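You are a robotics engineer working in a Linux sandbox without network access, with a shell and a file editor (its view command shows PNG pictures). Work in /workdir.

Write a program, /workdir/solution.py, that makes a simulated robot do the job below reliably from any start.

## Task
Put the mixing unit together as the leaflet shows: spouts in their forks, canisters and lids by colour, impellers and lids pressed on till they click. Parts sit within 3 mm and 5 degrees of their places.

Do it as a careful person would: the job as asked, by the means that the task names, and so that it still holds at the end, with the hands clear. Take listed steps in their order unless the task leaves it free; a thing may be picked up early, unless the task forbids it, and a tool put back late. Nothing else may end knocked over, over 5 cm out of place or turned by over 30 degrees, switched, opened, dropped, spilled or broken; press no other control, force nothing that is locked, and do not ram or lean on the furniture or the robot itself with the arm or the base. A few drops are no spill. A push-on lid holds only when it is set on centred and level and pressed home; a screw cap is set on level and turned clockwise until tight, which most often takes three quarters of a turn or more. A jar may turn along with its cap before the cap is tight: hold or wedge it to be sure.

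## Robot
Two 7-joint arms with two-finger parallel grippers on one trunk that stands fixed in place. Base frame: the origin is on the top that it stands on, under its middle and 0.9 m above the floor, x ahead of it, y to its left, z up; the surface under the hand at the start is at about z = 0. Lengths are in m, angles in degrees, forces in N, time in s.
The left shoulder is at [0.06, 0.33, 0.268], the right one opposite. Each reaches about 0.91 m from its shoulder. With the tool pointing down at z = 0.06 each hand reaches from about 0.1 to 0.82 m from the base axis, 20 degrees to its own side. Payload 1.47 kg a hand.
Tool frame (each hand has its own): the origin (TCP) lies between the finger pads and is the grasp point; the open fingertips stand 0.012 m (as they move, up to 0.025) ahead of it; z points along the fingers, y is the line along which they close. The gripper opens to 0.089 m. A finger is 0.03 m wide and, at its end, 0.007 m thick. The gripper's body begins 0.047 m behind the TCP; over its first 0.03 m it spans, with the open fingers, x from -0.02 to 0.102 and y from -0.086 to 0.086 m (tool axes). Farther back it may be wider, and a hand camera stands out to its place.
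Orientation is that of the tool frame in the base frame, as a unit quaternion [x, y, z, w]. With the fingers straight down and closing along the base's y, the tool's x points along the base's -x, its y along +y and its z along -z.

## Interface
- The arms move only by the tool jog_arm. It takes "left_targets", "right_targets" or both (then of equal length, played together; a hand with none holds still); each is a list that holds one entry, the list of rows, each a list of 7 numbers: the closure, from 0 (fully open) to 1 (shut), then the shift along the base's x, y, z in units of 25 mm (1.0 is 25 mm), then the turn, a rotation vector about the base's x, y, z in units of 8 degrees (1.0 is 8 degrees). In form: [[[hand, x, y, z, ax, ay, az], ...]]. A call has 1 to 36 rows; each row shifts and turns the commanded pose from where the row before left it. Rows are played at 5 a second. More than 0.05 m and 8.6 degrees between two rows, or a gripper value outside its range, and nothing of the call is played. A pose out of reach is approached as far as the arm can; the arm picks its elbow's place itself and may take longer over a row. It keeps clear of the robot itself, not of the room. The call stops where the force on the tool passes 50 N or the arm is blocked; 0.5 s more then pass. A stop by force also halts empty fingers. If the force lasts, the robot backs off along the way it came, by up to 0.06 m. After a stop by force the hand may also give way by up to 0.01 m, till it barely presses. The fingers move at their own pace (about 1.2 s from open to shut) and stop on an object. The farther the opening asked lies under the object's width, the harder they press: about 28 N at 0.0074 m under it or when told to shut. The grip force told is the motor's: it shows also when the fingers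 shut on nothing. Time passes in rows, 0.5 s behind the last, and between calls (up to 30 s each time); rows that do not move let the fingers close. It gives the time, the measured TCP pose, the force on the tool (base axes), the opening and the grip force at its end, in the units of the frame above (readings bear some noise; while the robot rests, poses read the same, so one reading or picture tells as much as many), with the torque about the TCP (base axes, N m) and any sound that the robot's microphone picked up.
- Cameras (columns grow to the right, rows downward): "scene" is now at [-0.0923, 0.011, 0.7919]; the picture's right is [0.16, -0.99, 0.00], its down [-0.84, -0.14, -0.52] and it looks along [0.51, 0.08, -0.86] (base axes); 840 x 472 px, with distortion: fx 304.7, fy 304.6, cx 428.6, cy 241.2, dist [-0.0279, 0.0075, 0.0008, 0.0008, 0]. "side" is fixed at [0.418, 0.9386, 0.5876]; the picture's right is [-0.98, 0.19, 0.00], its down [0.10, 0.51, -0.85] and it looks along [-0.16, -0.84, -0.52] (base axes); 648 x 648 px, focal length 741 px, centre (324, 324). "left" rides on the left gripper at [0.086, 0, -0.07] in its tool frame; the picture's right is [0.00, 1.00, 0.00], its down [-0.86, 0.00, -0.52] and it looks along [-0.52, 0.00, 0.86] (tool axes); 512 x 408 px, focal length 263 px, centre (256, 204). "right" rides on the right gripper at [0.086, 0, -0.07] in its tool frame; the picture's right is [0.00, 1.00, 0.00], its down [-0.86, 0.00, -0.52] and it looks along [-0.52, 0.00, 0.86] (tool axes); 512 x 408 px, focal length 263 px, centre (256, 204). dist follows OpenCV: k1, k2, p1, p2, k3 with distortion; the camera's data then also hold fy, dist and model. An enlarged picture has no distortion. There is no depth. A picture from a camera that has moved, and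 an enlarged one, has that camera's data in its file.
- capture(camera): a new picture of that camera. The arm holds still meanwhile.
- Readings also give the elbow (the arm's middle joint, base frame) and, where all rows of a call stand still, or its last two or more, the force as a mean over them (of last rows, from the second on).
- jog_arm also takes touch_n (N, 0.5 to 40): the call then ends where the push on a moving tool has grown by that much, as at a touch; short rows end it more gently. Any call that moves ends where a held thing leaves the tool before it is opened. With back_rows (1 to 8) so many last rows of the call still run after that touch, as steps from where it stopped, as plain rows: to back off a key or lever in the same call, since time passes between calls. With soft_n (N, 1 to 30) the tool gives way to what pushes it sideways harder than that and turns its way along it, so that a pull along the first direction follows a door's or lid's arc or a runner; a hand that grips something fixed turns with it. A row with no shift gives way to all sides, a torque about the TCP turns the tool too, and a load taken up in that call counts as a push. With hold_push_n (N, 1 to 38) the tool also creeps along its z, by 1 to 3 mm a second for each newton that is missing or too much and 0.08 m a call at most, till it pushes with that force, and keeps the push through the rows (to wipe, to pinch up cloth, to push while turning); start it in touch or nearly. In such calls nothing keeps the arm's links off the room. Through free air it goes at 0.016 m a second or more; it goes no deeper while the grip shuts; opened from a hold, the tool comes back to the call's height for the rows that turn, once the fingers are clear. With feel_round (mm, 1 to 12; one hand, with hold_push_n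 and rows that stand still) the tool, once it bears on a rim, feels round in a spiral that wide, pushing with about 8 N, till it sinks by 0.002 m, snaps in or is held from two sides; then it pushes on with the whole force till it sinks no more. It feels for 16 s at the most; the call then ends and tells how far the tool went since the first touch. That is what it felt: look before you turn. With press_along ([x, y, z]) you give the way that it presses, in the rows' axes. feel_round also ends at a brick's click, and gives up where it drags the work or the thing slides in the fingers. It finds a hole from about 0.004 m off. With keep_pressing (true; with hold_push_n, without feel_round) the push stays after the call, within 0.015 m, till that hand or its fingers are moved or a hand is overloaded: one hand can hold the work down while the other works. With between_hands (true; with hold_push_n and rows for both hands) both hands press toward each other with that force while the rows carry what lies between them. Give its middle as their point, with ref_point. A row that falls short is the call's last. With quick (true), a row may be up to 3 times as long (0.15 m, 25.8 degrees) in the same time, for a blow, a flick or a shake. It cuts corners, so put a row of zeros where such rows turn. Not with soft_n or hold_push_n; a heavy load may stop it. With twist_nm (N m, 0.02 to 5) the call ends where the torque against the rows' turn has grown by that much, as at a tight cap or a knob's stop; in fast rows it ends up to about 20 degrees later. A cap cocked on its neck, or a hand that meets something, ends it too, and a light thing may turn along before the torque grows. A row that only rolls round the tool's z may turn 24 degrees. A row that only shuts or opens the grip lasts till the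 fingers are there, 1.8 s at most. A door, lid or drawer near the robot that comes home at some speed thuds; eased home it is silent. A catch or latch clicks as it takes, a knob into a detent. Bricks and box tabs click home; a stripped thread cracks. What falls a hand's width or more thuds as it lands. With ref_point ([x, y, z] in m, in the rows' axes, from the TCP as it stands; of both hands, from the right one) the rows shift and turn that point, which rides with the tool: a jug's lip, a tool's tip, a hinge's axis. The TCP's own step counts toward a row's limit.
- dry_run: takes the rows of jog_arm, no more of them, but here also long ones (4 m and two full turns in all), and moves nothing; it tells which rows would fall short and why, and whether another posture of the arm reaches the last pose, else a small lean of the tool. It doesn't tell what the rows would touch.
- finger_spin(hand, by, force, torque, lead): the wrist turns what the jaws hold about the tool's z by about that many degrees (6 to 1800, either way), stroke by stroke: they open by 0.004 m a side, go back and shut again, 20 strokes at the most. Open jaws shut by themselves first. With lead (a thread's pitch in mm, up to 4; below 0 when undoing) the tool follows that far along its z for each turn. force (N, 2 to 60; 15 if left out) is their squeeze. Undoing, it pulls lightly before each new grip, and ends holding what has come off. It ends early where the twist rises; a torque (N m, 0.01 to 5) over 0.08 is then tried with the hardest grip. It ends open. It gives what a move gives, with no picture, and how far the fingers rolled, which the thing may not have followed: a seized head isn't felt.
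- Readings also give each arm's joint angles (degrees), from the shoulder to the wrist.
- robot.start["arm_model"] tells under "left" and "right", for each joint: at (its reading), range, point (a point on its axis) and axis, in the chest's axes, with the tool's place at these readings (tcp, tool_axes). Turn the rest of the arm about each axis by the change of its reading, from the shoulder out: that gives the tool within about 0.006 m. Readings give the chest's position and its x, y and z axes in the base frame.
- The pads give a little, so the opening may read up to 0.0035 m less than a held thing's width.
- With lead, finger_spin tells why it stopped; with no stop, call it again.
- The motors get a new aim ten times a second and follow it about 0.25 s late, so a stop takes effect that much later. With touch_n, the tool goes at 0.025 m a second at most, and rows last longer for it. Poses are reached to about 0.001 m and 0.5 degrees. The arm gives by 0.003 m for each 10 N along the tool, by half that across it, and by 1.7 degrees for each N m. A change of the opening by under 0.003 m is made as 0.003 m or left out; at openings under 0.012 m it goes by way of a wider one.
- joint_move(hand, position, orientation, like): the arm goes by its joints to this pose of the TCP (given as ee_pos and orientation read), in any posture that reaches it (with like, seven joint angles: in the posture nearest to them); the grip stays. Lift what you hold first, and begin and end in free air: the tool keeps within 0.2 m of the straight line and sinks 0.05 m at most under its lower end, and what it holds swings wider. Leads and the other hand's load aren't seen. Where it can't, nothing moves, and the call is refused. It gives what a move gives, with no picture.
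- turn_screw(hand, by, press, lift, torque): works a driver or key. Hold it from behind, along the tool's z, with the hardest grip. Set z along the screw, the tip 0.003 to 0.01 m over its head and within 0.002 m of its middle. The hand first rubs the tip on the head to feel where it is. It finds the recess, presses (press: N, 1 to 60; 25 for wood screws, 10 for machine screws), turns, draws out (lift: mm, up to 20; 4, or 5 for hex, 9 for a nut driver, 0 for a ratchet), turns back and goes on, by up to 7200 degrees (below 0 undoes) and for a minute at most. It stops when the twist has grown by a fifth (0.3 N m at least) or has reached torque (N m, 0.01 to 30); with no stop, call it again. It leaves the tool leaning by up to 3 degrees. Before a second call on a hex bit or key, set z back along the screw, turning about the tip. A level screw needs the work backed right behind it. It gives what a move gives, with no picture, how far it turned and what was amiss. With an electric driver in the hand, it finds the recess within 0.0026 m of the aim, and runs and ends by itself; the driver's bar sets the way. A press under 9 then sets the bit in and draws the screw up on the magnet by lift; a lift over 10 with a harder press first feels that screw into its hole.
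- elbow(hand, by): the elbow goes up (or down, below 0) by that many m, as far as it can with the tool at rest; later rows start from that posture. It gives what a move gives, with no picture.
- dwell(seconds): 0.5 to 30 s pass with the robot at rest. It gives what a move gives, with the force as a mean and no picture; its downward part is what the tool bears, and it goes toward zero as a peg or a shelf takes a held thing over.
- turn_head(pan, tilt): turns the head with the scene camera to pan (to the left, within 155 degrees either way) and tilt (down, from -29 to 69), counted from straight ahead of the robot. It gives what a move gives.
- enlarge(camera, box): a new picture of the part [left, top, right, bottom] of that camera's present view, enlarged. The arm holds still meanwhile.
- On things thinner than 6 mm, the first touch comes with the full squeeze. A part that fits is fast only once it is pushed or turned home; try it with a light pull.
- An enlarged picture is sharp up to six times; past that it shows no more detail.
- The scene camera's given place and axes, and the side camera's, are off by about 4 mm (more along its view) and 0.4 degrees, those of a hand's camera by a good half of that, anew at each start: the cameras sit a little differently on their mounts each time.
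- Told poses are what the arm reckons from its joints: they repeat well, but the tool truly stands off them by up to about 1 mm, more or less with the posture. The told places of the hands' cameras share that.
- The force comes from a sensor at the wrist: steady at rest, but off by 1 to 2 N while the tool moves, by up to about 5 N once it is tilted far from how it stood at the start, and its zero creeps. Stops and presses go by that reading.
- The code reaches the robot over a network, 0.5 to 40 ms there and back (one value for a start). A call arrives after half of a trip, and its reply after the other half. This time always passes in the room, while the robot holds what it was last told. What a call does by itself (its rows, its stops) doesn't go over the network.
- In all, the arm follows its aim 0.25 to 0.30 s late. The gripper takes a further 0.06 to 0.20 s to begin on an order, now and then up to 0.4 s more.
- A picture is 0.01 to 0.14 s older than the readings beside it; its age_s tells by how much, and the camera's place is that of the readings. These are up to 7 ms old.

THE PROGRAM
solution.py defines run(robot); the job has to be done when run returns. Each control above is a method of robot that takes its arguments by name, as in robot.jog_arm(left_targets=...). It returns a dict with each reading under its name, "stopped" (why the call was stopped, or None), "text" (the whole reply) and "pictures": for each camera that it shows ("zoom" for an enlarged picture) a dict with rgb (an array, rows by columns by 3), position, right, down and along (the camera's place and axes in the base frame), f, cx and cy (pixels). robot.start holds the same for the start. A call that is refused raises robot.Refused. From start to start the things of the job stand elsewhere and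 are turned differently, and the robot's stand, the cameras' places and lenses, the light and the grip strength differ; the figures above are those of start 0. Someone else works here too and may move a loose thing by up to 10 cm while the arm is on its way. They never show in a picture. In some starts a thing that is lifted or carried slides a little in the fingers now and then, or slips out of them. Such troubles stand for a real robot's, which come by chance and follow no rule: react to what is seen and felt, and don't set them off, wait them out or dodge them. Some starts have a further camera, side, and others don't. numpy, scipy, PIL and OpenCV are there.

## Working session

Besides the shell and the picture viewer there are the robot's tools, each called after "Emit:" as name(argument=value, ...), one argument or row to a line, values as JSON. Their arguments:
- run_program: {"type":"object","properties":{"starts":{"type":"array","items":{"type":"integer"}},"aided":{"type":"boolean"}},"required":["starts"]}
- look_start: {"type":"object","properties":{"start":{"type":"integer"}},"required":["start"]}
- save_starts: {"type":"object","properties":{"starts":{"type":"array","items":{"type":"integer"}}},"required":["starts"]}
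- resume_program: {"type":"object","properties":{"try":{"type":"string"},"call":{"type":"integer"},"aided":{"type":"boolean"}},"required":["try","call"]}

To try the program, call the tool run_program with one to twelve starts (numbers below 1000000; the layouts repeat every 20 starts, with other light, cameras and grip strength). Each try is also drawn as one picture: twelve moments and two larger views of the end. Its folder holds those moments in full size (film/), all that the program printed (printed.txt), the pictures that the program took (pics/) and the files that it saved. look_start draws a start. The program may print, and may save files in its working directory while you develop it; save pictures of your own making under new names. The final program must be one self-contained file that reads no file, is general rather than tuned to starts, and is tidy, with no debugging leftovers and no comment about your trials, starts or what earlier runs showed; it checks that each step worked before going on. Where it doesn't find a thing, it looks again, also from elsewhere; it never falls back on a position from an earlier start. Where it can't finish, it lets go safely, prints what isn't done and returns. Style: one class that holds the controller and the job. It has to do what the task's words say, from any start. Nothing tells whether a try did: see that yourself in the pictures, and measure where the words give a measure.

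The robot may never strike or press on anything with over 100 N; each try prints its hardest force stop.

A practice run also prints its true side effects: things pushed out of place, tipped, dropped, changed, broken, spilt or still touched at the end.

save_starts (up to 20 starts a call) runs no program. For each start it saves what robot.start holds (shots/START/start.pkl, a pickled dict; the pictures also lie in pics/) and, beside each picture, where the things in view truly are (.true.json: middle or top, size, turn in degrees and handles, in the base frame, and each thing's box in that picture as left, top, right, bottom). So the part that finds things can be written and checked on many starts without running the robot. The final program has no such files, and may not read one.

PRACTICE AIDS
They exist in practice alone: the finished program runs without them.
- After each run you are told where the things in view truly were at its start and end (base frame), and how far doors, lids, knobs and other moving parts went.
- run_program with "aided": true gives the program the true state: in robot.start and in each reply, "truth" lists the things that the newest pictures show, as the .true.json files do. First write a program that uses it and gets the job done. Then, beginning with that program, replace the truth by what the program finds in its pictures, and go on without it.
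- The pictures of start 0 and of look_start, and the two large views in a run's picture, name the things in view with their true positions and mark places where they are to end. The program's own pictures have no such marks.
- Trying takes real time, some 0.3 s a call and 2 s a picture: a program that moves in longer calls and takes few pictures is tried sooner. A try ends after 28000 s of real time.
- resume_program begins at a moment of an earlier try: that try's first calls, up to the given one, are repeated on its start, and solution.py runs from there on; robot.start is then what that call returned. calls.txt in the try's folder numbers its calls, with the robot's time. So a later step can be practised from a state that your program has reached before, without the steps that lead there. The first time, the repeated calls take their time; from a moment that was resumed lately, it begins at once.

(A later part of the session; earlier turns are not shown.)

```bash
cd /workdir; ls; wc -l src/*
```

```text
log.txt
pics
runs
shots
solution.py
src
start0
tmp
tools
  153 src/a_geometry.py
  360 src/b_models.py
  506 src/c_vision.py
  779 src/z_job.py
 1798 total
```

```bash
cd /workdir; cat src/z_job.py | head -520
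```

```text
# -------------------------------------------------------------------------------------- the job

class Assembler:
    """The controller and the job. A step that doesn't work raises RuntimeError."""

    def __init__(self, robot):
        self.robot = robot
        self.state = robot.start
        self.aim = {hand: self.tool(hand) for hand in HANDS}
        self.opening = dict.fromkeys(HANDS, FULL_GAP)
        self.parked = dict.fromkeys(HANDS, False)
        self.correction = dict.fromkeys(HANDS, np.eye(4))
        self.gains = {camera: np.ones(3) for camera in ("scene", *HANDS)}
        self.base, self.chassis, self.leaflet = make_robot_base(), make_chassis(), make_leaflet()
        self.parts = make_parts(self.chassis)
        self.trays = []
        self.clutter = []
        self.shunned = []
        self.attempt = 0
        self.hand = None
        self.held = None
        self.hold = None
        self.width = None
        self.clicked = False

    # ---------------------------------------------------------------------------------- readings

    def tool(self, hand=None):
        hand = hand or self.hand
        pose = shift(*self.state[f"{hand}_ee_pos"])
        pose[:3, :3] = Rotation.from_quat(self.state[f"{hand}_orientation"]).as_matrix()
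        return pose

    def gap(self):
        return self.state[f"{self.hand}_finger_gap"]

    def force(self):
        return np.array(self.state[f"{self.hand}_wrist_force"])

    def others(self, *left_out):
        """All things whose places are known, but for those named."""
        things = [self.base, self.chassis, self.leaflet, *self.parts]
        return [item for item in things if item.pose is not None and not any(item is x for x in left_out)]

    def lost(self):
        """The parts whose places are unknown and that are taken to stand upright."""
        return [part for part in self.parts if part.pose is None and not part.upset]

    def lose(self, part):
        """Forgets how a part lies, but not where it was last."""
        if part.pose is not None:
            part.place, part.pose = middle_of(part, part.pose), None

    def floor(self, point):
        return TRAY_FLOOR * (clearance(point, self.trays) < 0)

    def put(self, item, pose):
        """Notes where a thing is. What is mounted on it goes along."""
        for part in self.parts:
            if part.mounted and part.below is item:
                self.put(part, pose @ inverse(item.pose) @ part.pose)
        item.pose = pose
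        if item is self.held:
            self.hold = inverse(self.tool()) @ pose

    # ------------------------------------------------------------------------------------ moving

    def rows(self, poses, length=0.045, angle=8.2):
        """Rows that lead the working hand from its aim through the poses, and the pose after each."""
        rows, passed = [], [self.aim[self.hand]]
        for pose in poses:
            start = passed[-1]
            step = pose[:3, 3] - start[:3, 3]
            swing = Rotation.from_matrix(pose[:3, :3] @ start[:3, :3].T).as_rotvec(degrees=True)
            count = int(max(np.linalg.norm(step) / length, np.linalg.norm(swing) / angle)) + 1
            row = np.r_[1 - self.opening[self.hand] / FULL_GAP, step / count / 0.025, swing / count / 8]
            rows += [row.tolist()] * count
            passed += [between(start, pose, (i + 1) / count) for i in range(count)]
        return rows, passed[1:]

    def move(self, poses, loaded=False, **options):
        """Moves the working hand through the poses. Tells whether a touch, if asked for, ended it.

        Under load the arm gives, so that the hand is not expected to arrive."""
        rows, passed = self.rows(poses, min(options["touch_n"] * 0.0006, 0.005) if options else 0.045)
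        self.parked[self.hand] = False
        for first in range(0, len(rows), 36):
            self.state = self.robot.jog_arm(**{f"{self.hand}_targets": [rows[first:first + 36]]}, **options)
            tool, goal, stopped = self.tool(), passed[first:first + 36][-1], self.state["stopped"]
            astray = distance(tool, goal) > 0.004 and not loaded
            self.aim[self.hand] = tool if stopped or astray else between(goal, tool, 0 if loaded else 0.3)
            self.clicked |= any(sound in str(self.state.get("heard")) for sound in ("snap", "click"))
            if self.held:
                self.held.pose = tool @ self.hold
                if self.gap() < self.width - 0.006:
                    self.held = None
                    raise RuntimeError("it slipped out of the fingers")
            if stopped and "as much as was asked" in stopped:
                return True
            if stopped or astray:
                raise RuntimeError(stopped or "the arm fell short")
        return False

    def push(self, limit, done):
        """Pushes down, giving way sideways, till done() or up to a force; then takes the push off."""
        rest, first = self.force(), self.tool()
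        for _ in range(10):
            *sideways, against = self.force() - rest
            if done() or against > limit - 3 or distance(first, self.tool()) > 0.012:
                break
            step = shift(*0.0002 * np.array(sideways), -min(0.004, 0.0003 * (limit - against)))
            self.move([step @ self.aim[self.hand]], loaded=True)
        self.move([shift(*(self.tool() - first)[:3, 3]) @ first], loaded=True)

    def set_opening(self, opening):
        self.opening[self.hand] = min(opening, FULL_GAP)
        self.move([self.aim[self.hand]], loaded=True)

    def route(self, end):
        """Poses that take the working hand, with its load, to the end pose over all that is known."""
        start = self.aim[self.hand]
        wound = SIDE[self.hand] * self.state[f"{self.hand}_joint angles"][6]
        twist = wound + wrap(polar(self.hand, start)[2] - wound)
        points = hand_points(max(self.gap(), self.opening[self.hand]))
        if self.held:
            points = np.r_[points, apply(self.hold, self.held.bulk)]
        others = self.others(self.held, self.base)
        wanted = min(0.02, clearance(apply(end, points), others).min() - 0.002)
        for height in np.arange(min(start[2, 3], end[2, 3], 0.3), 0.36, 0.015):
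            first, last = (within_reach(self.hand, shift(z=max(0, height - pose[2, 3])) @ pose)
                           for pose in (start, end))
            poses = sweep(self.hand, first, twist, last, direct=bool(self.held))
            swept = apply_each(poses, points)
            if swept[..., 2].min() > 0.08 and clearance(swept, others).min() > wanted:
                break
        return poses + [end]

    def travel(self, end):
        self.move(self.route(end))

    def passes(self, poses):
        """Whether the working hand can go through the poses."""
        reply = self.robot.dry_run(**{f"{self.hand}_targets": [self.rows(poses, 1, 90)[0]]})
        return not any("fall short" in key for key in reply)

    def reaches(self, *poses):
        """Whether the working hand can travel to the first pose and go on through the others."""
        way = self.route(poses[0])
        return self.passes([*way[:-2:2], *way[-2:], *poses[1:]])

    def lift(self, height=HOVER):
        """Backs the hand off along its axis, or else straight up. A held part goes straight up first."""
        aim, first = self.aim[self.hand], 0.015 * bool(self.held)
        ways = [[shift(z=first) @ aim, shift(z=first) @ aim @ shift(z=first - height)], [aim @ shift(z=-height)]]
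        self.move(next(filter(self.passes, ways), [within_reach(self.hand, shift(z=height) @ aim)]))

    def park(self, hand):
        """Takes a hand aside, and there unwinds its shoulder if that has drifted toward its stop."""
        if self.parked[hand]:
            return
        self.hand, self.opening[hand] = hand, FULL_GAP
        self.travel(shift(*SHOULDER[hand], 0.3) @ turn("z", 60 * SIDE[hand]) @ shift(0.38)
                    @ turn("z", -80 * SIDE[hand]) @ DOWN)
        if abs(self.state[f"{hand}_joint angles"][0]) > 70:
            with suppress(self.robot.Refused):
                self.state = self.robot.joint_move(hand=hand, position=self.state[f"{hand}_ee_pos"],
                                                   orientation=self.state[f"{hand}_orientation"], like=PARKED_JOINTS)
                self.aim[hand] = self.tool()
        self.parked[hand] = True

    def use(self, hand):
        """Makes this the working hand, with its elbow up and the other hand out of its way."""
        self.park(HANDS[hand == "left"])
        self.hand = hand
        sag = ELBOW_HEIGHT - self.state[f"{hand}_elbow"][2]
        if sag > 0.05:
            self.state = self.robot.elbow(hand=hand, by=sag)
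            self.aim[hand] = self.tool()

    # ----------------------------------------------------------------------------------- looking

    def look(self, camera=None, points=None, spread=0.95):
        """A view that takes in the points, or else spread focal lengths to each side."""
        camera = camera or self.hand
        whole = make_view(self.robot.start["pictures"][camera])
        middle, half = whole.centre, spread * whole.f * whole.size / whole.size[0]
        if points is not None:
            whole.pose = self.tool(camera) @ CAMERA
            pixels = project(whole, points).clip(0, whole.size)
            middle = (pixels.min(0) + pixels.max(0)) / 2
            half = whole.size * np.clip(np.max((np.ptp(pixels, axis=0) + 40) / whole.size), 0.3, 1) / 2
        middle = np.clip(middle, half, whole.size - half)
        box = np.r_[middle - half, middle + half].round().astype(int).tolist()
        view = make_view(self.robot.enlarge(camera=camera, box=box)["pictures"]["zoom"], self.gains[camera])
        if camera in HANDS:
            view.pose = self.tool() @ CAMERA @ self.correction[camera]
            view.screens = [SimpleNamespace(model=finger_screen(self.gap()), pose=self.tool())]
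        return view

    def look_at(self, item, *more):
        """A view that takes in the thing with some room around it, and any more points."""
        return self.look(points=np.concatenate([apply(item.pose, item.bulk + 0.012 * np.sign(item.bulk)), *more]))

    def viewpoint(self, point, reach, twist):
        """The tool's pose, at a twist, that points the hand's camera at a point from that far away."""
        tool = turn("z", polar(self.hand, shift(*point))[1] + twist) @ DOWN
        tool = shift(*point - apply(tool @ CAMERA, (0, 0, reach))) @ tool
        radius, outward, _ = polar(self.hand, tool)
        return shift(*max(0, 0.22 - radius) * turn("z", outward)[:3, 0]) @ tool

    def face(self, point, reach, twists):
        """Takes the hand to the viewpoint at the first of the twists that is possible. Tells whether one is."""
        for twist in twists:
            tool = self.viewpoint(point, reach, twist)
            roomy = clearance(apply(tool, hand_points(FULL_GAP)), self.others(self.held)).min() > 0.025
            if roomy and self.reaches(tool):
                self.travel(tool)
                return True
        return False

    def sides(self, point, reach, screens=()):
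        """Faces a point from up to three sides in turn, past the screens, and a bit differently at each attempt."""
        def hidden(twist):
            eye = SimpleNamespace(pose=self.viewpoint(point, reach, twist) @ CAMERA, screens=[])
            return np.sum(~unhidden(eye, point + circle(0.018, 0, 12), screens))

        for side in -SIDE[self.hand] * np.array([100, 1, -100]):
            twists = side + np.sign(side) * np.array([0, -15, 15, -30, 30, -45, 45, -60]) + wrap(17 * self.attempt, 50)
            if self.face(point, reach, sorted(twists, key=hidden)):
                yield

    def look_around(self, point, radius):
        """Close views of what is within a radius of a point."""
        around = point + radius * np.r_[np.eye(3), -np.eye(3)]
        return [self.look(points=around) for _ in self.sides(point, 0.28, self.others())]

    def use_nearest(self, place):
        """Makes the hand that is best placed to look at a place the working one, and has it open."""
        self.use(min(HANDS, key=lambda hand: polar(hand, shift(*place))[0] + 0.12 * (hand != self.hand)))
        self.opening[self.hand] = FULL_GAP

    def assembly(self, item):
        """A thing as it is seen, the chassis along with its parts, and the other things that may hide it."""
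        group = [item] + [part for part in self.parts[1:] if part.mounted and item is self.chassis]
        return SimpleNamespace(**dict(vars(item), model=joined(group))), self.others(*group)

    def track(self, view, item, radius=0.011):
        """Measures a thing that is near where it was last seen. Tells whether it is there."""
        spin = 3 * bool(item.repeat or tilt(item.pose) > 5)
        still, free = leeway((5, 5, 0), (0, 0, spin)), leeway((5, 5, 5), (4, 4, spin), item.pose)
        if item is self.held:
            tool, spin, radius = self.tool(), 1.9 * (item.kind == "chamber"), 0.022
            still, free = leeway((0.2, 0.3, 0), (0, 0, spin), tool), leeway((4, 0.3, 4), (0.3, 2, spin), tool)
            cases = [(free, np.outer(range(-item.swing, item.swing + 1, 4), tool[:3, 1]))]
        elif item is self.chassis or item.mounted:
            cases = [(still, [])]
        else:
            cases = [(still, []), (free, np.outer(range(10, item.repeat, 10), item.pose[:3, 2]))]
            if item.kind == "pan" and item.pose[2, 3] < 1.5 * TRAY_FLOOR:
                radius = 0.05  # Its long sides still match when it has been pushed far along them.
        whole, screens = self.assembly(item)
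        score, pose = follow(view, whole, radius, still, cases, screens)
        if item.spout and not item.mounted:
            turned = by_spout(view, item, pose, screens)
            other = refine(view, item, turned, still, screens)
            if other[0] > score + 0.03 or (turned[:3, 0] @ pose[:3, 0] < 0.98 and item is not self.held):
                score, pose = other
        if score > 0.33:
            self.put(item, pose)
        return score > 0.33

    def check(self, part, radius):
        """Looks at a part and measures it. Tells whether it is there; a toppled one is left to the touch."""
        return self.track(self.look_at(part), part, radius) or tilt(part.pose) > 40

    def spot(self, view, item, place=None, radius=0.25):
        """Looks for a thing around a place, or where it was. Tells whether it was found."""
        place = item.pose[:3, 3] if place is None else place
        score, pose = discover(view, *self.assembly(item), shift(z=self.floor(place)), place, radius)
        if score < item.sure:
            return False
        sight = view.pose[:3, 3] - apply(pose, item.spot)
        self.put(item, shift(*sight * (self.floor(pose[:3, 3]) - pose[2, 3]) / sight[2]) @ pose)
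        return True

    def confirm(self, view, item):
        """Makes sure of the chassis or of a part that is mounted on it."""
        if not self.track(view, item):
            self.spot(view, self.chassis)
            raise RuntimeError("the chassis is not where it was")

    def note_trays(self, view):
        """Takes the trays' outlines from the view, unless an earlier one showed clearly more of them."""
        for tray in find_trays(view, self.others(*self.parts)):
            same = [clearance(tray.pose[:3, 3], [old]) < 0.03 for old in self.trays]
            if all(tray.area > 0.9 * old.area for old in itertools.compress(self.trays, same)):
                self.trays = [tray, *itertools.compress(self.trays, np.logical_not(same))]

    def note_clutter(self, part):
        """Looks what else stands about a part that has got off the trays onto the bench."""
        middle, self.clutter = middle_of(part, part.pose), []
        if clearance(middle, self.trays) > -0.02 and clearance(middle * (1, 1, 0), [self.chassis]) > 0.001:
            self.use_nearest(middle)
            views = self.look_around(middle + (0, 0, 0.02), 0.08)
            if len(views) == 3:
                self.clutter = [find_clutter(views, self.others(), middle)]

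    def overview(self):
        """Finds the chassis, the leaflet and the trays with the head's camera."""
        for hand in HANDS:
            self.park(hand)
        self.trays, seen = [], False
        for pan, down in ((0, 56), (20, 62), (-20, 62), (0, 45)):
            self.state = self.robot.turn_head(pan=pan, tilt=down)
            view = self.look("scene", spread=0.72)
            if self.leaflet.pose is None:
                self.spot(view, self.leaflet, (0.4, 0, 0), 0.7)
            if not seen and self.spot(view, self.chassis, (0.4, 0, 0), 0.7):
                gains = white_balance([view], self.chassis, self.others(self.chassis))
                self.gains["scene"] *= gains / gains.mean()
                seen, view = True, self.look("scene", spread=0.72)
            self.note_trays(view)
            if seen and len(self.trays) > 1 and self.leaflet.pose is not None:
                break
        if not (seen and self.trays):
            raise RuntimeError("the chassis and the trays are not to be seen")

    def calibrate(self, hand):
        """Finds how a hand's camera truly sits, and its colour cast, from views of the chassis."""
        self.use(hand)
        views, seen = [], []
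        for _ in self.sides(apply(self.chassis.pose, (0, 0, 0.085)), 0.26):
            view = self.look_at(self.chassis)
            if self.track(view, self.chassis, 0.025) or self.spot(view, self.chassis):
                views.append(view)
                seen.append(self.chassis.pose)
        if len(views) < 2:
            raise RuntimeError("the chassis is not where it was")
        score, correction, pose = camera_error(views, self.chassis, seen, self.others(self.chassis))
        if score < 0.27:
            raise RuntimeError("the views of the chassis don't agree")
        self.correction[hand] = self.correction[hand] @ correction
        self.put(self.chassis, pose)
        self.gains[hand] *= white_balance(views, self.chassis, self.others(self.chassis))

    def scan(self, place, reach, twist, doubtful):
        """Looks down on a place. Makes sure of the doubtful things in view, and looks for lost parts."""
        self.use_nearest(place)
        if not self.face(place, reach, SIDE[self.hand] * (twist + np.array([0, 40, -40, 80, -80]))):
            return doubtful
        view = self.look()
        shown = [in_frame(view, apply(item.pose, item.corners)).all() for item in doubtful]
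        for item in itertools.compress(doubtful, shown):
            if item is self.chassis:
                self.confirm(view, item)
            elif not self.track(view, item):
                self.lose(item)
        self.note_trays(view)
        for part in sorted(self.lost(), key=lambda part: -part.height):
            if part.below.pose is not None:
                self.spot(view, part, place)
        return [item for item, seen in zip(doubtful, shown) if not seen]

    def stocktake(self, *places):
        """Looks at the places, then at the trays from one side after another, till no part is lost."""
        doubtful = [item for item in self.others(self.base, self.leaflet) if places and not item.mounted]
        for place in places:
            doubtful = self.scan(place, 0.33, 0, doubtful)
        for reach, twist in ((0.36, 0), (0.3, -80), (0.3, 80)):
            for tray in sorted(self.trays, key=lambda tray: -SIDE[self.hand] * tray.pose[1, 3]):
                if self.lost():
                    doubtful = self.scan(tray.pose[:3, 3], reach, twist, doubtful)
        for part in self.lost():
            part.upset = part.below.pose is not None

    def examine(self, part, middle, wide):
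        """Finds how a part lies about a point, from close views or else the wide ones. Tells whether it is there."""
        views = self.look_around(middle, 1.3 * part.radius) + wide
        evidence, score, pose = tumble(views[:3], part, self.others(), middle)
        if evidence > 0 and score > 0.5:
            part.pose = pose if tilt(pose) > 2 else shift(*pose[:3, 3]) @ turn("z", heading(pose))
        return part.pose is not None

    def hunt(self, part):
        """Looks for a part that may lie anyhow: about where it was last, and at every fourth attempt everywhere."""
        last = (self.chassis.pose[:3, 3] if part.place is None else part.place)[:2]
        places = np.array([last, *itertools.product((0.05, 0.3, 0.55), (-0.5, -0.17, 0.17, 0.5))])
        places = np.insert(places[np.linalg.norm(places - last, axis=1).argsort()], 2, 0.06, axis=1)
        for place in places if self.attempt % 4 == 3 else places[:3]:
            self.use_nearest(place)
            views = [self.look() for _ in self.sides(place, 0.33)]
            for middle in clumps(views, part, self.others(), place) if len(views) > 1 else []:
                evidence, score, pose = tumble(views, part, self.others(), middle)
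                if evidence > 0 and score > 0.42 and self.examine(part, middle_of(part, pose), views):
                    return
        raise RuntimeError("it is not to be seen")

    def locate(self, part):
        """Finds a part if its place is unknown: upright on a tray, or else lying anyhow."""
        if part.pose is None and not part.upset:
            self.stocktake()
        if part.pose is None:
            self.hunt(part)

    # ---------------------------------------------------------------------------------- planning

    def room(self, part, tools, opening):
        """For each tool pose, how far the hand is from touching anything but the part."""
        points = apply_each(tools, hand_points(opening))
        return np.min([clearance(points, self.others(part, self.base) + self.clutter),
                       clearance(points, [self.base]) - 0.025,
                       2 * (points[..., 2] - self.floor(points)) - 0.001], axis=(0, 2))

    def shuns(self, hand, tool):
        """Whether a tool pose is much like one that has already failed."""
        return any(hand == other and distance(bad, tool) < 0.012 and np.abs(bad - tool).max() < 0.19
                   for other, bad in self.shunned)

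    def options(self, hand, part, tools, width, play, costs):
        """Each tool pose, with that much play beside a width, as (cost, hand, pose, width, opening).

        To the given costs come those for being cramped, strained, or low over the bench's unknown things."""
        opening = min(width + 2 * play, FULL_GAP)
        joint = wrist_joint(hand, tools)
        room = np.minimum(joint[:, 2] - 0.075, clearance(joint, self.others(part, self.base)) - 0.05)
        for back in (0, 0.03, 0.06):
            free = room > -0.001
            room[free] = np.minimum(room[free], self.room(part, tools[free] @ shift(z=-back), opening))
        cramp = np.where(room < play / 3 - 0.001, np.inf, (np.clip(0.012 - room, 0, 1) / 0.006) ** 2)
        rear = apply_each(tools, hand_points(0)[hand_points(0)[:, 2] < -0.06])
        risk = np.max((0.08 - rear[..., 2]).clip(0) * (clearance(rear, self.trays) > 0), axis=1) / 0.01
        return [(cost + strain(hand, tool) + 40 * self.shuns(hand, tool), hand, tool, width, opening)
                for cost, tool in zip(cramp + risk + costs, tools)]

    def seatings(self, hand, part, grip):
        """The options for seating a part with this grip. The camera sees the seat best from the chassis's front."""
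        tools = shift(z=part.drop) @ alike(part, part.below.pose @ part.seat) @ grip
        aside = np.abs([wrap(heading(tool) - heading(self.chassis.pose)) for tool in tools])
        costs = aside / 80 + (aside / 130) ** 4 if tilt(grip) > 128 else np.inf
        return self.options(hand, part, tools, part.width / 1000, 0.0015, costs)

    def takings(self, part, poses):
        """The options for taking the part at each pose. A grip that can't seat it as well costs extra."""
        options = []
        for hand, (grip, cost) in itertools.product(HANDS, grips(part)):
            cost += min(30, *(option[0] for option in self.seatings(hand, part, grip))) + 0.5 * (hand != self.hand)
            options.append(self.options(hand, part, poses @ grip, part.width / 1000, PLAY, cost))
        return list(zip(*options))

    def pickings(self, part):
        """The options for taking the part as it lies."""
        options = []
        if tilt(part.pose) < 40:
            options += itertools.chain(*self.takings(part, alike(part, part.pose)))
        for width, frames in jaws(part) if part.upset else []:
            if ways := list(odd_grips(part, width, frames)):
                tools, costs = map(np.array, zip(*ways))
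                costs += 30 * (width + PLAY > FULL_GAP)
                for hand, (play, cost) in itertools.product(HANDS, ((PLAY, 48), (PLAY / 2, 60))):
                    options += self.options(hand, part, part.pose @ tools, width, play, costs + cost)
        return options

    def choose(self, options):
        """The tool pose of the cheapest option that its hand reaches, or None. That hand then works."""
        earlier, self.shunned = self.shunned, []
        for cost, hand, tool, width, opening in sorted(options, key=lambda option: option[0]):
            if cost < np.inf and len(self.shunned) < 50 and not self.shuns(hand, tool):
                self.use(hand)
                self.width = self.width if self.held else width
                if not self.held and self.opening[hand] != opening:
                    self.set_opening(opening)
                if self.reaches(tool @ shift(z=-HOVER), tool):
                    break
                self.shunned.append((hand, tool))
        else:
            tool = None
        self.shunned += earlier
        return tool

    # ------------------------------------------------------------------------------------ taking

    def approach(self, part):
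        """Takes a hand to just short of the part, and returns the tool's pose for gripping it."""
        self.note_clutter(part)
        for _ in range(3):
            planned = part.pose
            pick = self.choose(self.pickings(part))
            if pick is None:
                self.shove(part)
                raise RuntimeError("no hand could take it where it lay")
            self.shunned.append((self.hand, pick))
            self.travel(pick @ shift(z=-HOVER))
            if not self.check(part, 0.011):
                break
            if misfit(part, planned) < 0.01:
                pick = part.pose @ inverse(planned) @ pick
                self.move([pick @ shift(z=0.02 - HOVER)], touch_n=6)
                return pick
        raise RuntimeError("it is not where it was")

    def take(self, part):
        pick = self.approach(part)
        planned, opening = part.pose, self.opening[self.hand]
        for _ in range(2):
            if not self.move([pick], touch_n=5) or distance(self.tool(), pick) < 0.005:
                break
        else:
            raise RuntimeError("something is in the fingers' way")
        if not self.check(part, 0.004) or misfit(part, planned) > 0.012:
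            raise RuntimeError("it is not where it was")
        part.upset = True
        self.set_opening(0)
        if abs(self.gap() - self.width) > 0.004 or not self.check(part, 0.004):
            self.let_go(max(0.002, (opening - self.gap()) / 2))
            raise RuntimeError("the fingers did not close on it")
        self.held, self.hold = part, inverse(self.tool()) @ part.pose
        self.lift()
```

```bash
cd /workdir; sed -n 520,800p src/z_job.py
```

```text
    def let_go(self, play):
        self.held = None
        self.set_opening(self.gap() + 2 * play)
        self.lift(0.045)

    def touch(self, part, point, way=(0, 0)):
        """Lowers the tips of the shut fingers by touch to a point, from where they have room to go on that way.

        Returns the tool's pose that has them at the point, or None if no hand gets there."""
        spins, leans = np.transpose([*itertools.product(range(-180, 180, 15), (0, -25, 25))])
        tools = shift(*point) @ [turn("z", heading(self.tool()) + spin) @ turn("y", lean)
                                 @ shift(-0.015 * np.sign(lean), 0, fingertip(0)) @ DOWN
                                 for spin, lean in zip(spins, leans)]
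        room = np.min([self.room(part, shift(*step) @ tools, 0) for step in np.linspace(0, way, 4)], axis=0)
        costs = np.where(room > 0.1 * np.linalg.norm(way) - 0.001, np.abs(spins) / 30 + np.abs(leans), np.inf)
        tool = self.choose(option for hand in HANDS
                           for option in self.options(hand, part, tools, 0, 0, costs + 4 * (hand != self.hand)))
        if tool is not None:
            self.travel(shift(z=0.025) @ tool)
            self.move([shift(z=0.01) @ tool])
            self.move([shift(z=-0.005) @ tool], touch_n=3)
        return tool

    def strokes(self, part):
        """Ways to shift a part with the fingertips, the best first: where they come down, and how they go on.

        If it is near its seat, it is drawn there by its top. Otherwise it is pushed into the open."""
        corners, middle = apply(part.pose, part.corners), middle_of(part, part.pose)
        others = self.others(part) + self.clutter
        top = corners[corners[:, 2] > corners[:, 2].max() - 0.002].mean(0)
        top[:2] += (middle - top)[:2] / 4
        seats = alike(part, part.below.pose @ part.seat) @ inverse(part.pose)
        way = min(apply_each(seats, top[None])[:, 0] - top, key=np.linalg.norm)
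        if np.linalg.norm(way) < 0.03 and tilt(part.pose) < 30:
            yield top, way[:2]
        ways = circle(0.06, 0, 24)
        space = clearance(corners + ways[:, None], others)
        free = space.min(1) > min(0, clearance(corners, others).min()) - 0.004
        space = np.minimum(space, np.abs(clearance(corners + ways[:, None], self.trays))).mean(1)
        ways = ways[free][np.argsort(-space[free])]
        for aside, way in itertools.product((0, -0.012, 0.012), ways):
            behind = 0.02 - np.min((corners - middle) @ unit(way))
            yield middle - behind * unit(way) + np.cross(unit(way), (0, 0, aside)), way[:2]
        for way in ways:
            yield top, way[:2] / 2

    def shove(self, part):
        """Shifts a part that can't be taken where it lies."""
        part.upset = True
        for point, way in self.strokes(part):
            tool = self.touch(part, point, way)
            if tool is not None:
                start = shift(z=-0.002) @ self.tool() if self.state["stopped"] else tool
                self.move([start], loaded=True)
                self.move([shift(*way) @ start], loaded=True, touch_n=12)
                self.move([shift(z=0.03) @ self.aim[self.hand]])
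                return

    def free_places(self, part):
        """Where the part can stand for a while on a tray."""
        steps = range(-120, 121, 20)
        places = np.array([shift(z=TRAY_FLOOR) @ tray.pose @ at(x, y) @ turn("z", angle) for tray, x, y, angle
                           in itertools.product(self.trays, steps, steps, range(0, 360, 30))])
        places = places[clearance(apply_each(places, part.bulk), self.trays).max(1) < -0.018]
        places = places[clearance(apply_each(places, part.bulk), self.others(part)).min(1) > 0.012]
        return np.random.default_rng(0).permutation(places)[:250]

    def standings(self, part):
        """The options for standing the held part where it can be taken with a better grip.

        The long pan goes across an empty bay. A part that is held askew goes on edge, as upright as may be."""
        grip, options = inverse(self.hold), []
        lean = 180 - tilt(grip)
        places = self.free_places(part)
        if part.kind == "pan" and lean < 45:
            places = np.array([self.chassis.pose @ at(-64, y, 124.1) @ turn("z", angle)
                               for y in (-50, 50) for angle in (-90, 90)])
        later = np.array([min(45, *(option[0] for option in ways)) for ways in self.takings(part, places)])
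        ways = itertools.product({max(0, lean - limit) for limit in (68, 55, 42, 25)}, (0, 0.012, 0.025))
        if abs(grip[2, 1]) > 0.7:  # A finger is under its foot, so it must nearly balance on its edge.
            ways = [(np.degrees(np.arctan2(part.width / 1000, part.height)) - 8, 0)]
        for left, fall in ways:
            poses = shift(z=fall) @ places @ tipped(part, grip, left)
            bulk = apply_each(poses, part.bulk)
            space = np.minimum(clearance(bulk, self.others(part)), -clearance(bulk, self.trays)).min(1).clip(1e-4)
            options += self.options(self.hand, part, poses @ grip, self.width, 0.004,
                                    later + left + 500 * fall + 0.15 * bool(left) / space)
        return options

    def set_down(self, part):
        tool = self.choose(self.standings(part))
        if tool is None:
            raise RuntimeError("there is no place to set it down")
        place = tool @ self.hold
        on_bay = place[2, 3] > 0.12
        level = tilt(place) < 1 and (on_bay or place[2, 3] < 2 * TRAY_FLOOR)
        self.travel(shift(z=0.03) @ tool @ shift(z=-0.04))
        if level:
            view = self.look()
            self.track(view, part)
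            if on_bay:
                self.confirm(view, self.chassis)
            tool = shift(z=-0.008) @ place @ inverse(self.hold)
        self.move([shift(z=0.028) @ tool, tool], touch_n=3)
        self.let_go(0.004)
        if not level:
            self.lose(part)

    # ---------------------------------------------------------------------------------- mounting

    def over(self, seat, height):
        """The tool's pose that holds the part that high above its seat."""
        return shift(z=height) @ self.held.below.pose @ seat @ inverse(self.hold)

    def height_over(self, seat):
        return (self.tool() - self.over(seat, 0))[2, 3]

    def bring(self, part, seat):
        """Carries the part to just above its seat, seen to be in line with it."""
        top = max(apply(item.pose, item.corners)[:, 2].max() for item in self.others(part, self.base, self.leaflet))
        self.travel(self.over(seat, max(top + 0.015 - (part.below.pose @ seat)[2, 3], 0.05)))
        view = self.look()
        if not self.track(view, part):
            raise RuntimeError("it has turned in the fingers")
        self.confirm(view, part.below)
        for _ in range(4):
            goal = self.over(seat, 0.02)
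            if self.move([goal], touch_n=6):
                raise RuntimeError("something is in its way")
            view = self.look_at(part, apply(part.below.pose @ seat, 0.05 * np.r_[np.eye(3), -np.eye(3)]))
            if not (self.track(view, part, 0.008) and self.track(view, part.below, 0.004)):
                raise RuntimeError("it can't be seen over its seat")
            if distance(self.over(seat, 0.02), goal) < 0.003:
                return
        raise RuntimeError("it keeps shifting in the fingers")

    def insert(self, part, seat):
        """Lowers the part by touch till it, or the fingers, can go no lower. Off a rim, it feels around."""
        heights = np.arange(0.018, -0.0041, -0.0005)
        way = np.array([self.over(seat, height) for height in heights])
        lowest = np.flatnonzero(self.room(part, way, self.gap()) > 0.0004).max(initial=0)
        if heights[lowest] > part.drop + 0.003:
            raise RuntimeError("the fingers are in its way")
        rest = max(heights[lowest], part.click)
        self.clicked = False
        for offset in ((0, 0), (2, 0), (-2, 0), (0, 1.5), (0, -1.5), (4, 0), (-4, 0)):
            aside = at(*turn("z", heading(way[0]))[:2, :2] @ offset)
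            self.move([aside @ way[0], aside @ way[lowest]], touch_n=4)
            self.push(10, lambda: self.height_over(seat) < rest + 0.0015)
            if self.height_over(seat) < rest + 0.0028:
                return
            self.move([aside @ way[0]])
        raise RuntimeError("it does not go onto its seat")

    def press(self, part):
        """Presses the part home. Without a click, the height at which it stays tells."""
        tool = self.touch(part, apply(part.pose, (0, 0, part.height)))
        if tool is None:
            raise RuntimeError("no hand can get at it")
        self.push(41 if part.click else 8, lambda: self.clicked)
        proud = (self.tool() - tool + part.pose - part.below.pose @ part.seat)[2, 3]
        self.move([shift(z=0.04) @ tool])
        if not self.clicked and abs(proud) > (part.click / 2 or 0.002):
            raise RuntimeError("it does not go home")

    def seated(self, part):
        """Whether the part, as last seen, stands on its seat."""
        seat = part.below.pose @ part.seat
        proud = apply(inverse(seat) @ part.pose, part.corners)[:, 2].max() - part.height
        return (not self.held and proud < 0.0028 + part.click
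                and misfit(part, seat) < 0.003 + 0.05 * part.radius + part.click)

    def fetch(self, part):
        """Takes the part, anew if need be, in a grip that can seat it. Returns its pose on what it will rest on."""
        for _ in range(5):
            self.locate(part)
            if not self.held:
                self.take(part)
            tool = self.choose(self.seatings(self.hand, part, inverse(self.hold)))
            if tool is not None:
                return inverse(part.below.pose) @ shift(z=-part.drop) @ tool @ self.hold
            self.set_down(part)
        raise RuntimeError("no grip serves to seat it")

    def mount(self, part):
        self.locate(part)
        home = self.clicked = False
        if not self.seated(part):
            seat = self.fetch(part)
            self.bring(part, seat)
            self.insert(part, seat)
            home = self.clicked if part.click else self.height_over(seat) < 0.0028
            self.let_go(0.0016 if part.kind == "pan" else 0.004)
            part.pose = part.below.pose @ seat
            if not (self.check(part, 0.004) and self.seated(part)):
                raise RuntimeError("it is not on its seat")
        if not home and (part.drop or part.click):
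            self.press(part)
        part.mounted, part.pose = True, part.below.pose @ part.seat
        self.shunned, self.clutter = [], []

    # ------------------------------------------------------------------------------ the whole job

    def recover(self, part, regrasp):
        """Lifts the hand clear and, unless it goes on holding the part, finds out where things are now."""
        if self.tool()[2, 3] < 0.25:
            self.lift()
        if self.held and regrasp:
            self.set_down(part)
        if part is None:
            self.overview()
        elif not self.held:
            places = [apply(item.pose, item.spot) for item in (self.chassis, part) if item.pose is not None]
            if part.upset:
                self.lose(part)
            self.stocktake(*np.minimum(places, (1, 1, 0.12)))

    def persist(self, step, part=None, attempts=10):
        """Does a step, starting it afresh after each setback."""
        for attempt in range(attempts):
            self.attempt = attempt
            try:
                if attempt:
                    self.recover(part, attempt % 2 == 0)
                return step()
            except (RuntimeError, self.robot.Refused) as setback:
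                print(f"{part.name if part else 'survey'}: {setback}")
        raise RuntimeError("too many setbacks")

    def withdraw(self):
        """Stands down what is still held, on a tray or else right where it is, and takes the hand clear."""
        if self.held:
            try:
                self.lift()
                self.set_down(self.held)
            except RuntimeError:
                if self.held:
                    self.move([shift(z=-self.held.pose[2, 3]) @ self.tool()], touch_n=3, loaded=True)
                    self.let_go(PLAY)
        self.park(self.hand)

    def run(self):
        try:
            self.persist(self.overview)
            for hand in HANDS:
                self.persist(lambda: self.calibrate(hand))
            self.persist(self.stocktake)
            for part in self.parts:
                self.persist(lambda: self.mount(part), part)
        except RuntimeError:
            print("Not mounted:", ", ".join(part.name for part in self.parts if not part.mounted))
        try:
            self.withdraw()
        except (RuntimeError, self.robot.Refused) as setback:
            print(f"The hand is not clear: {setback}")


def run(robot):
    Assembler(robot).run()
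```

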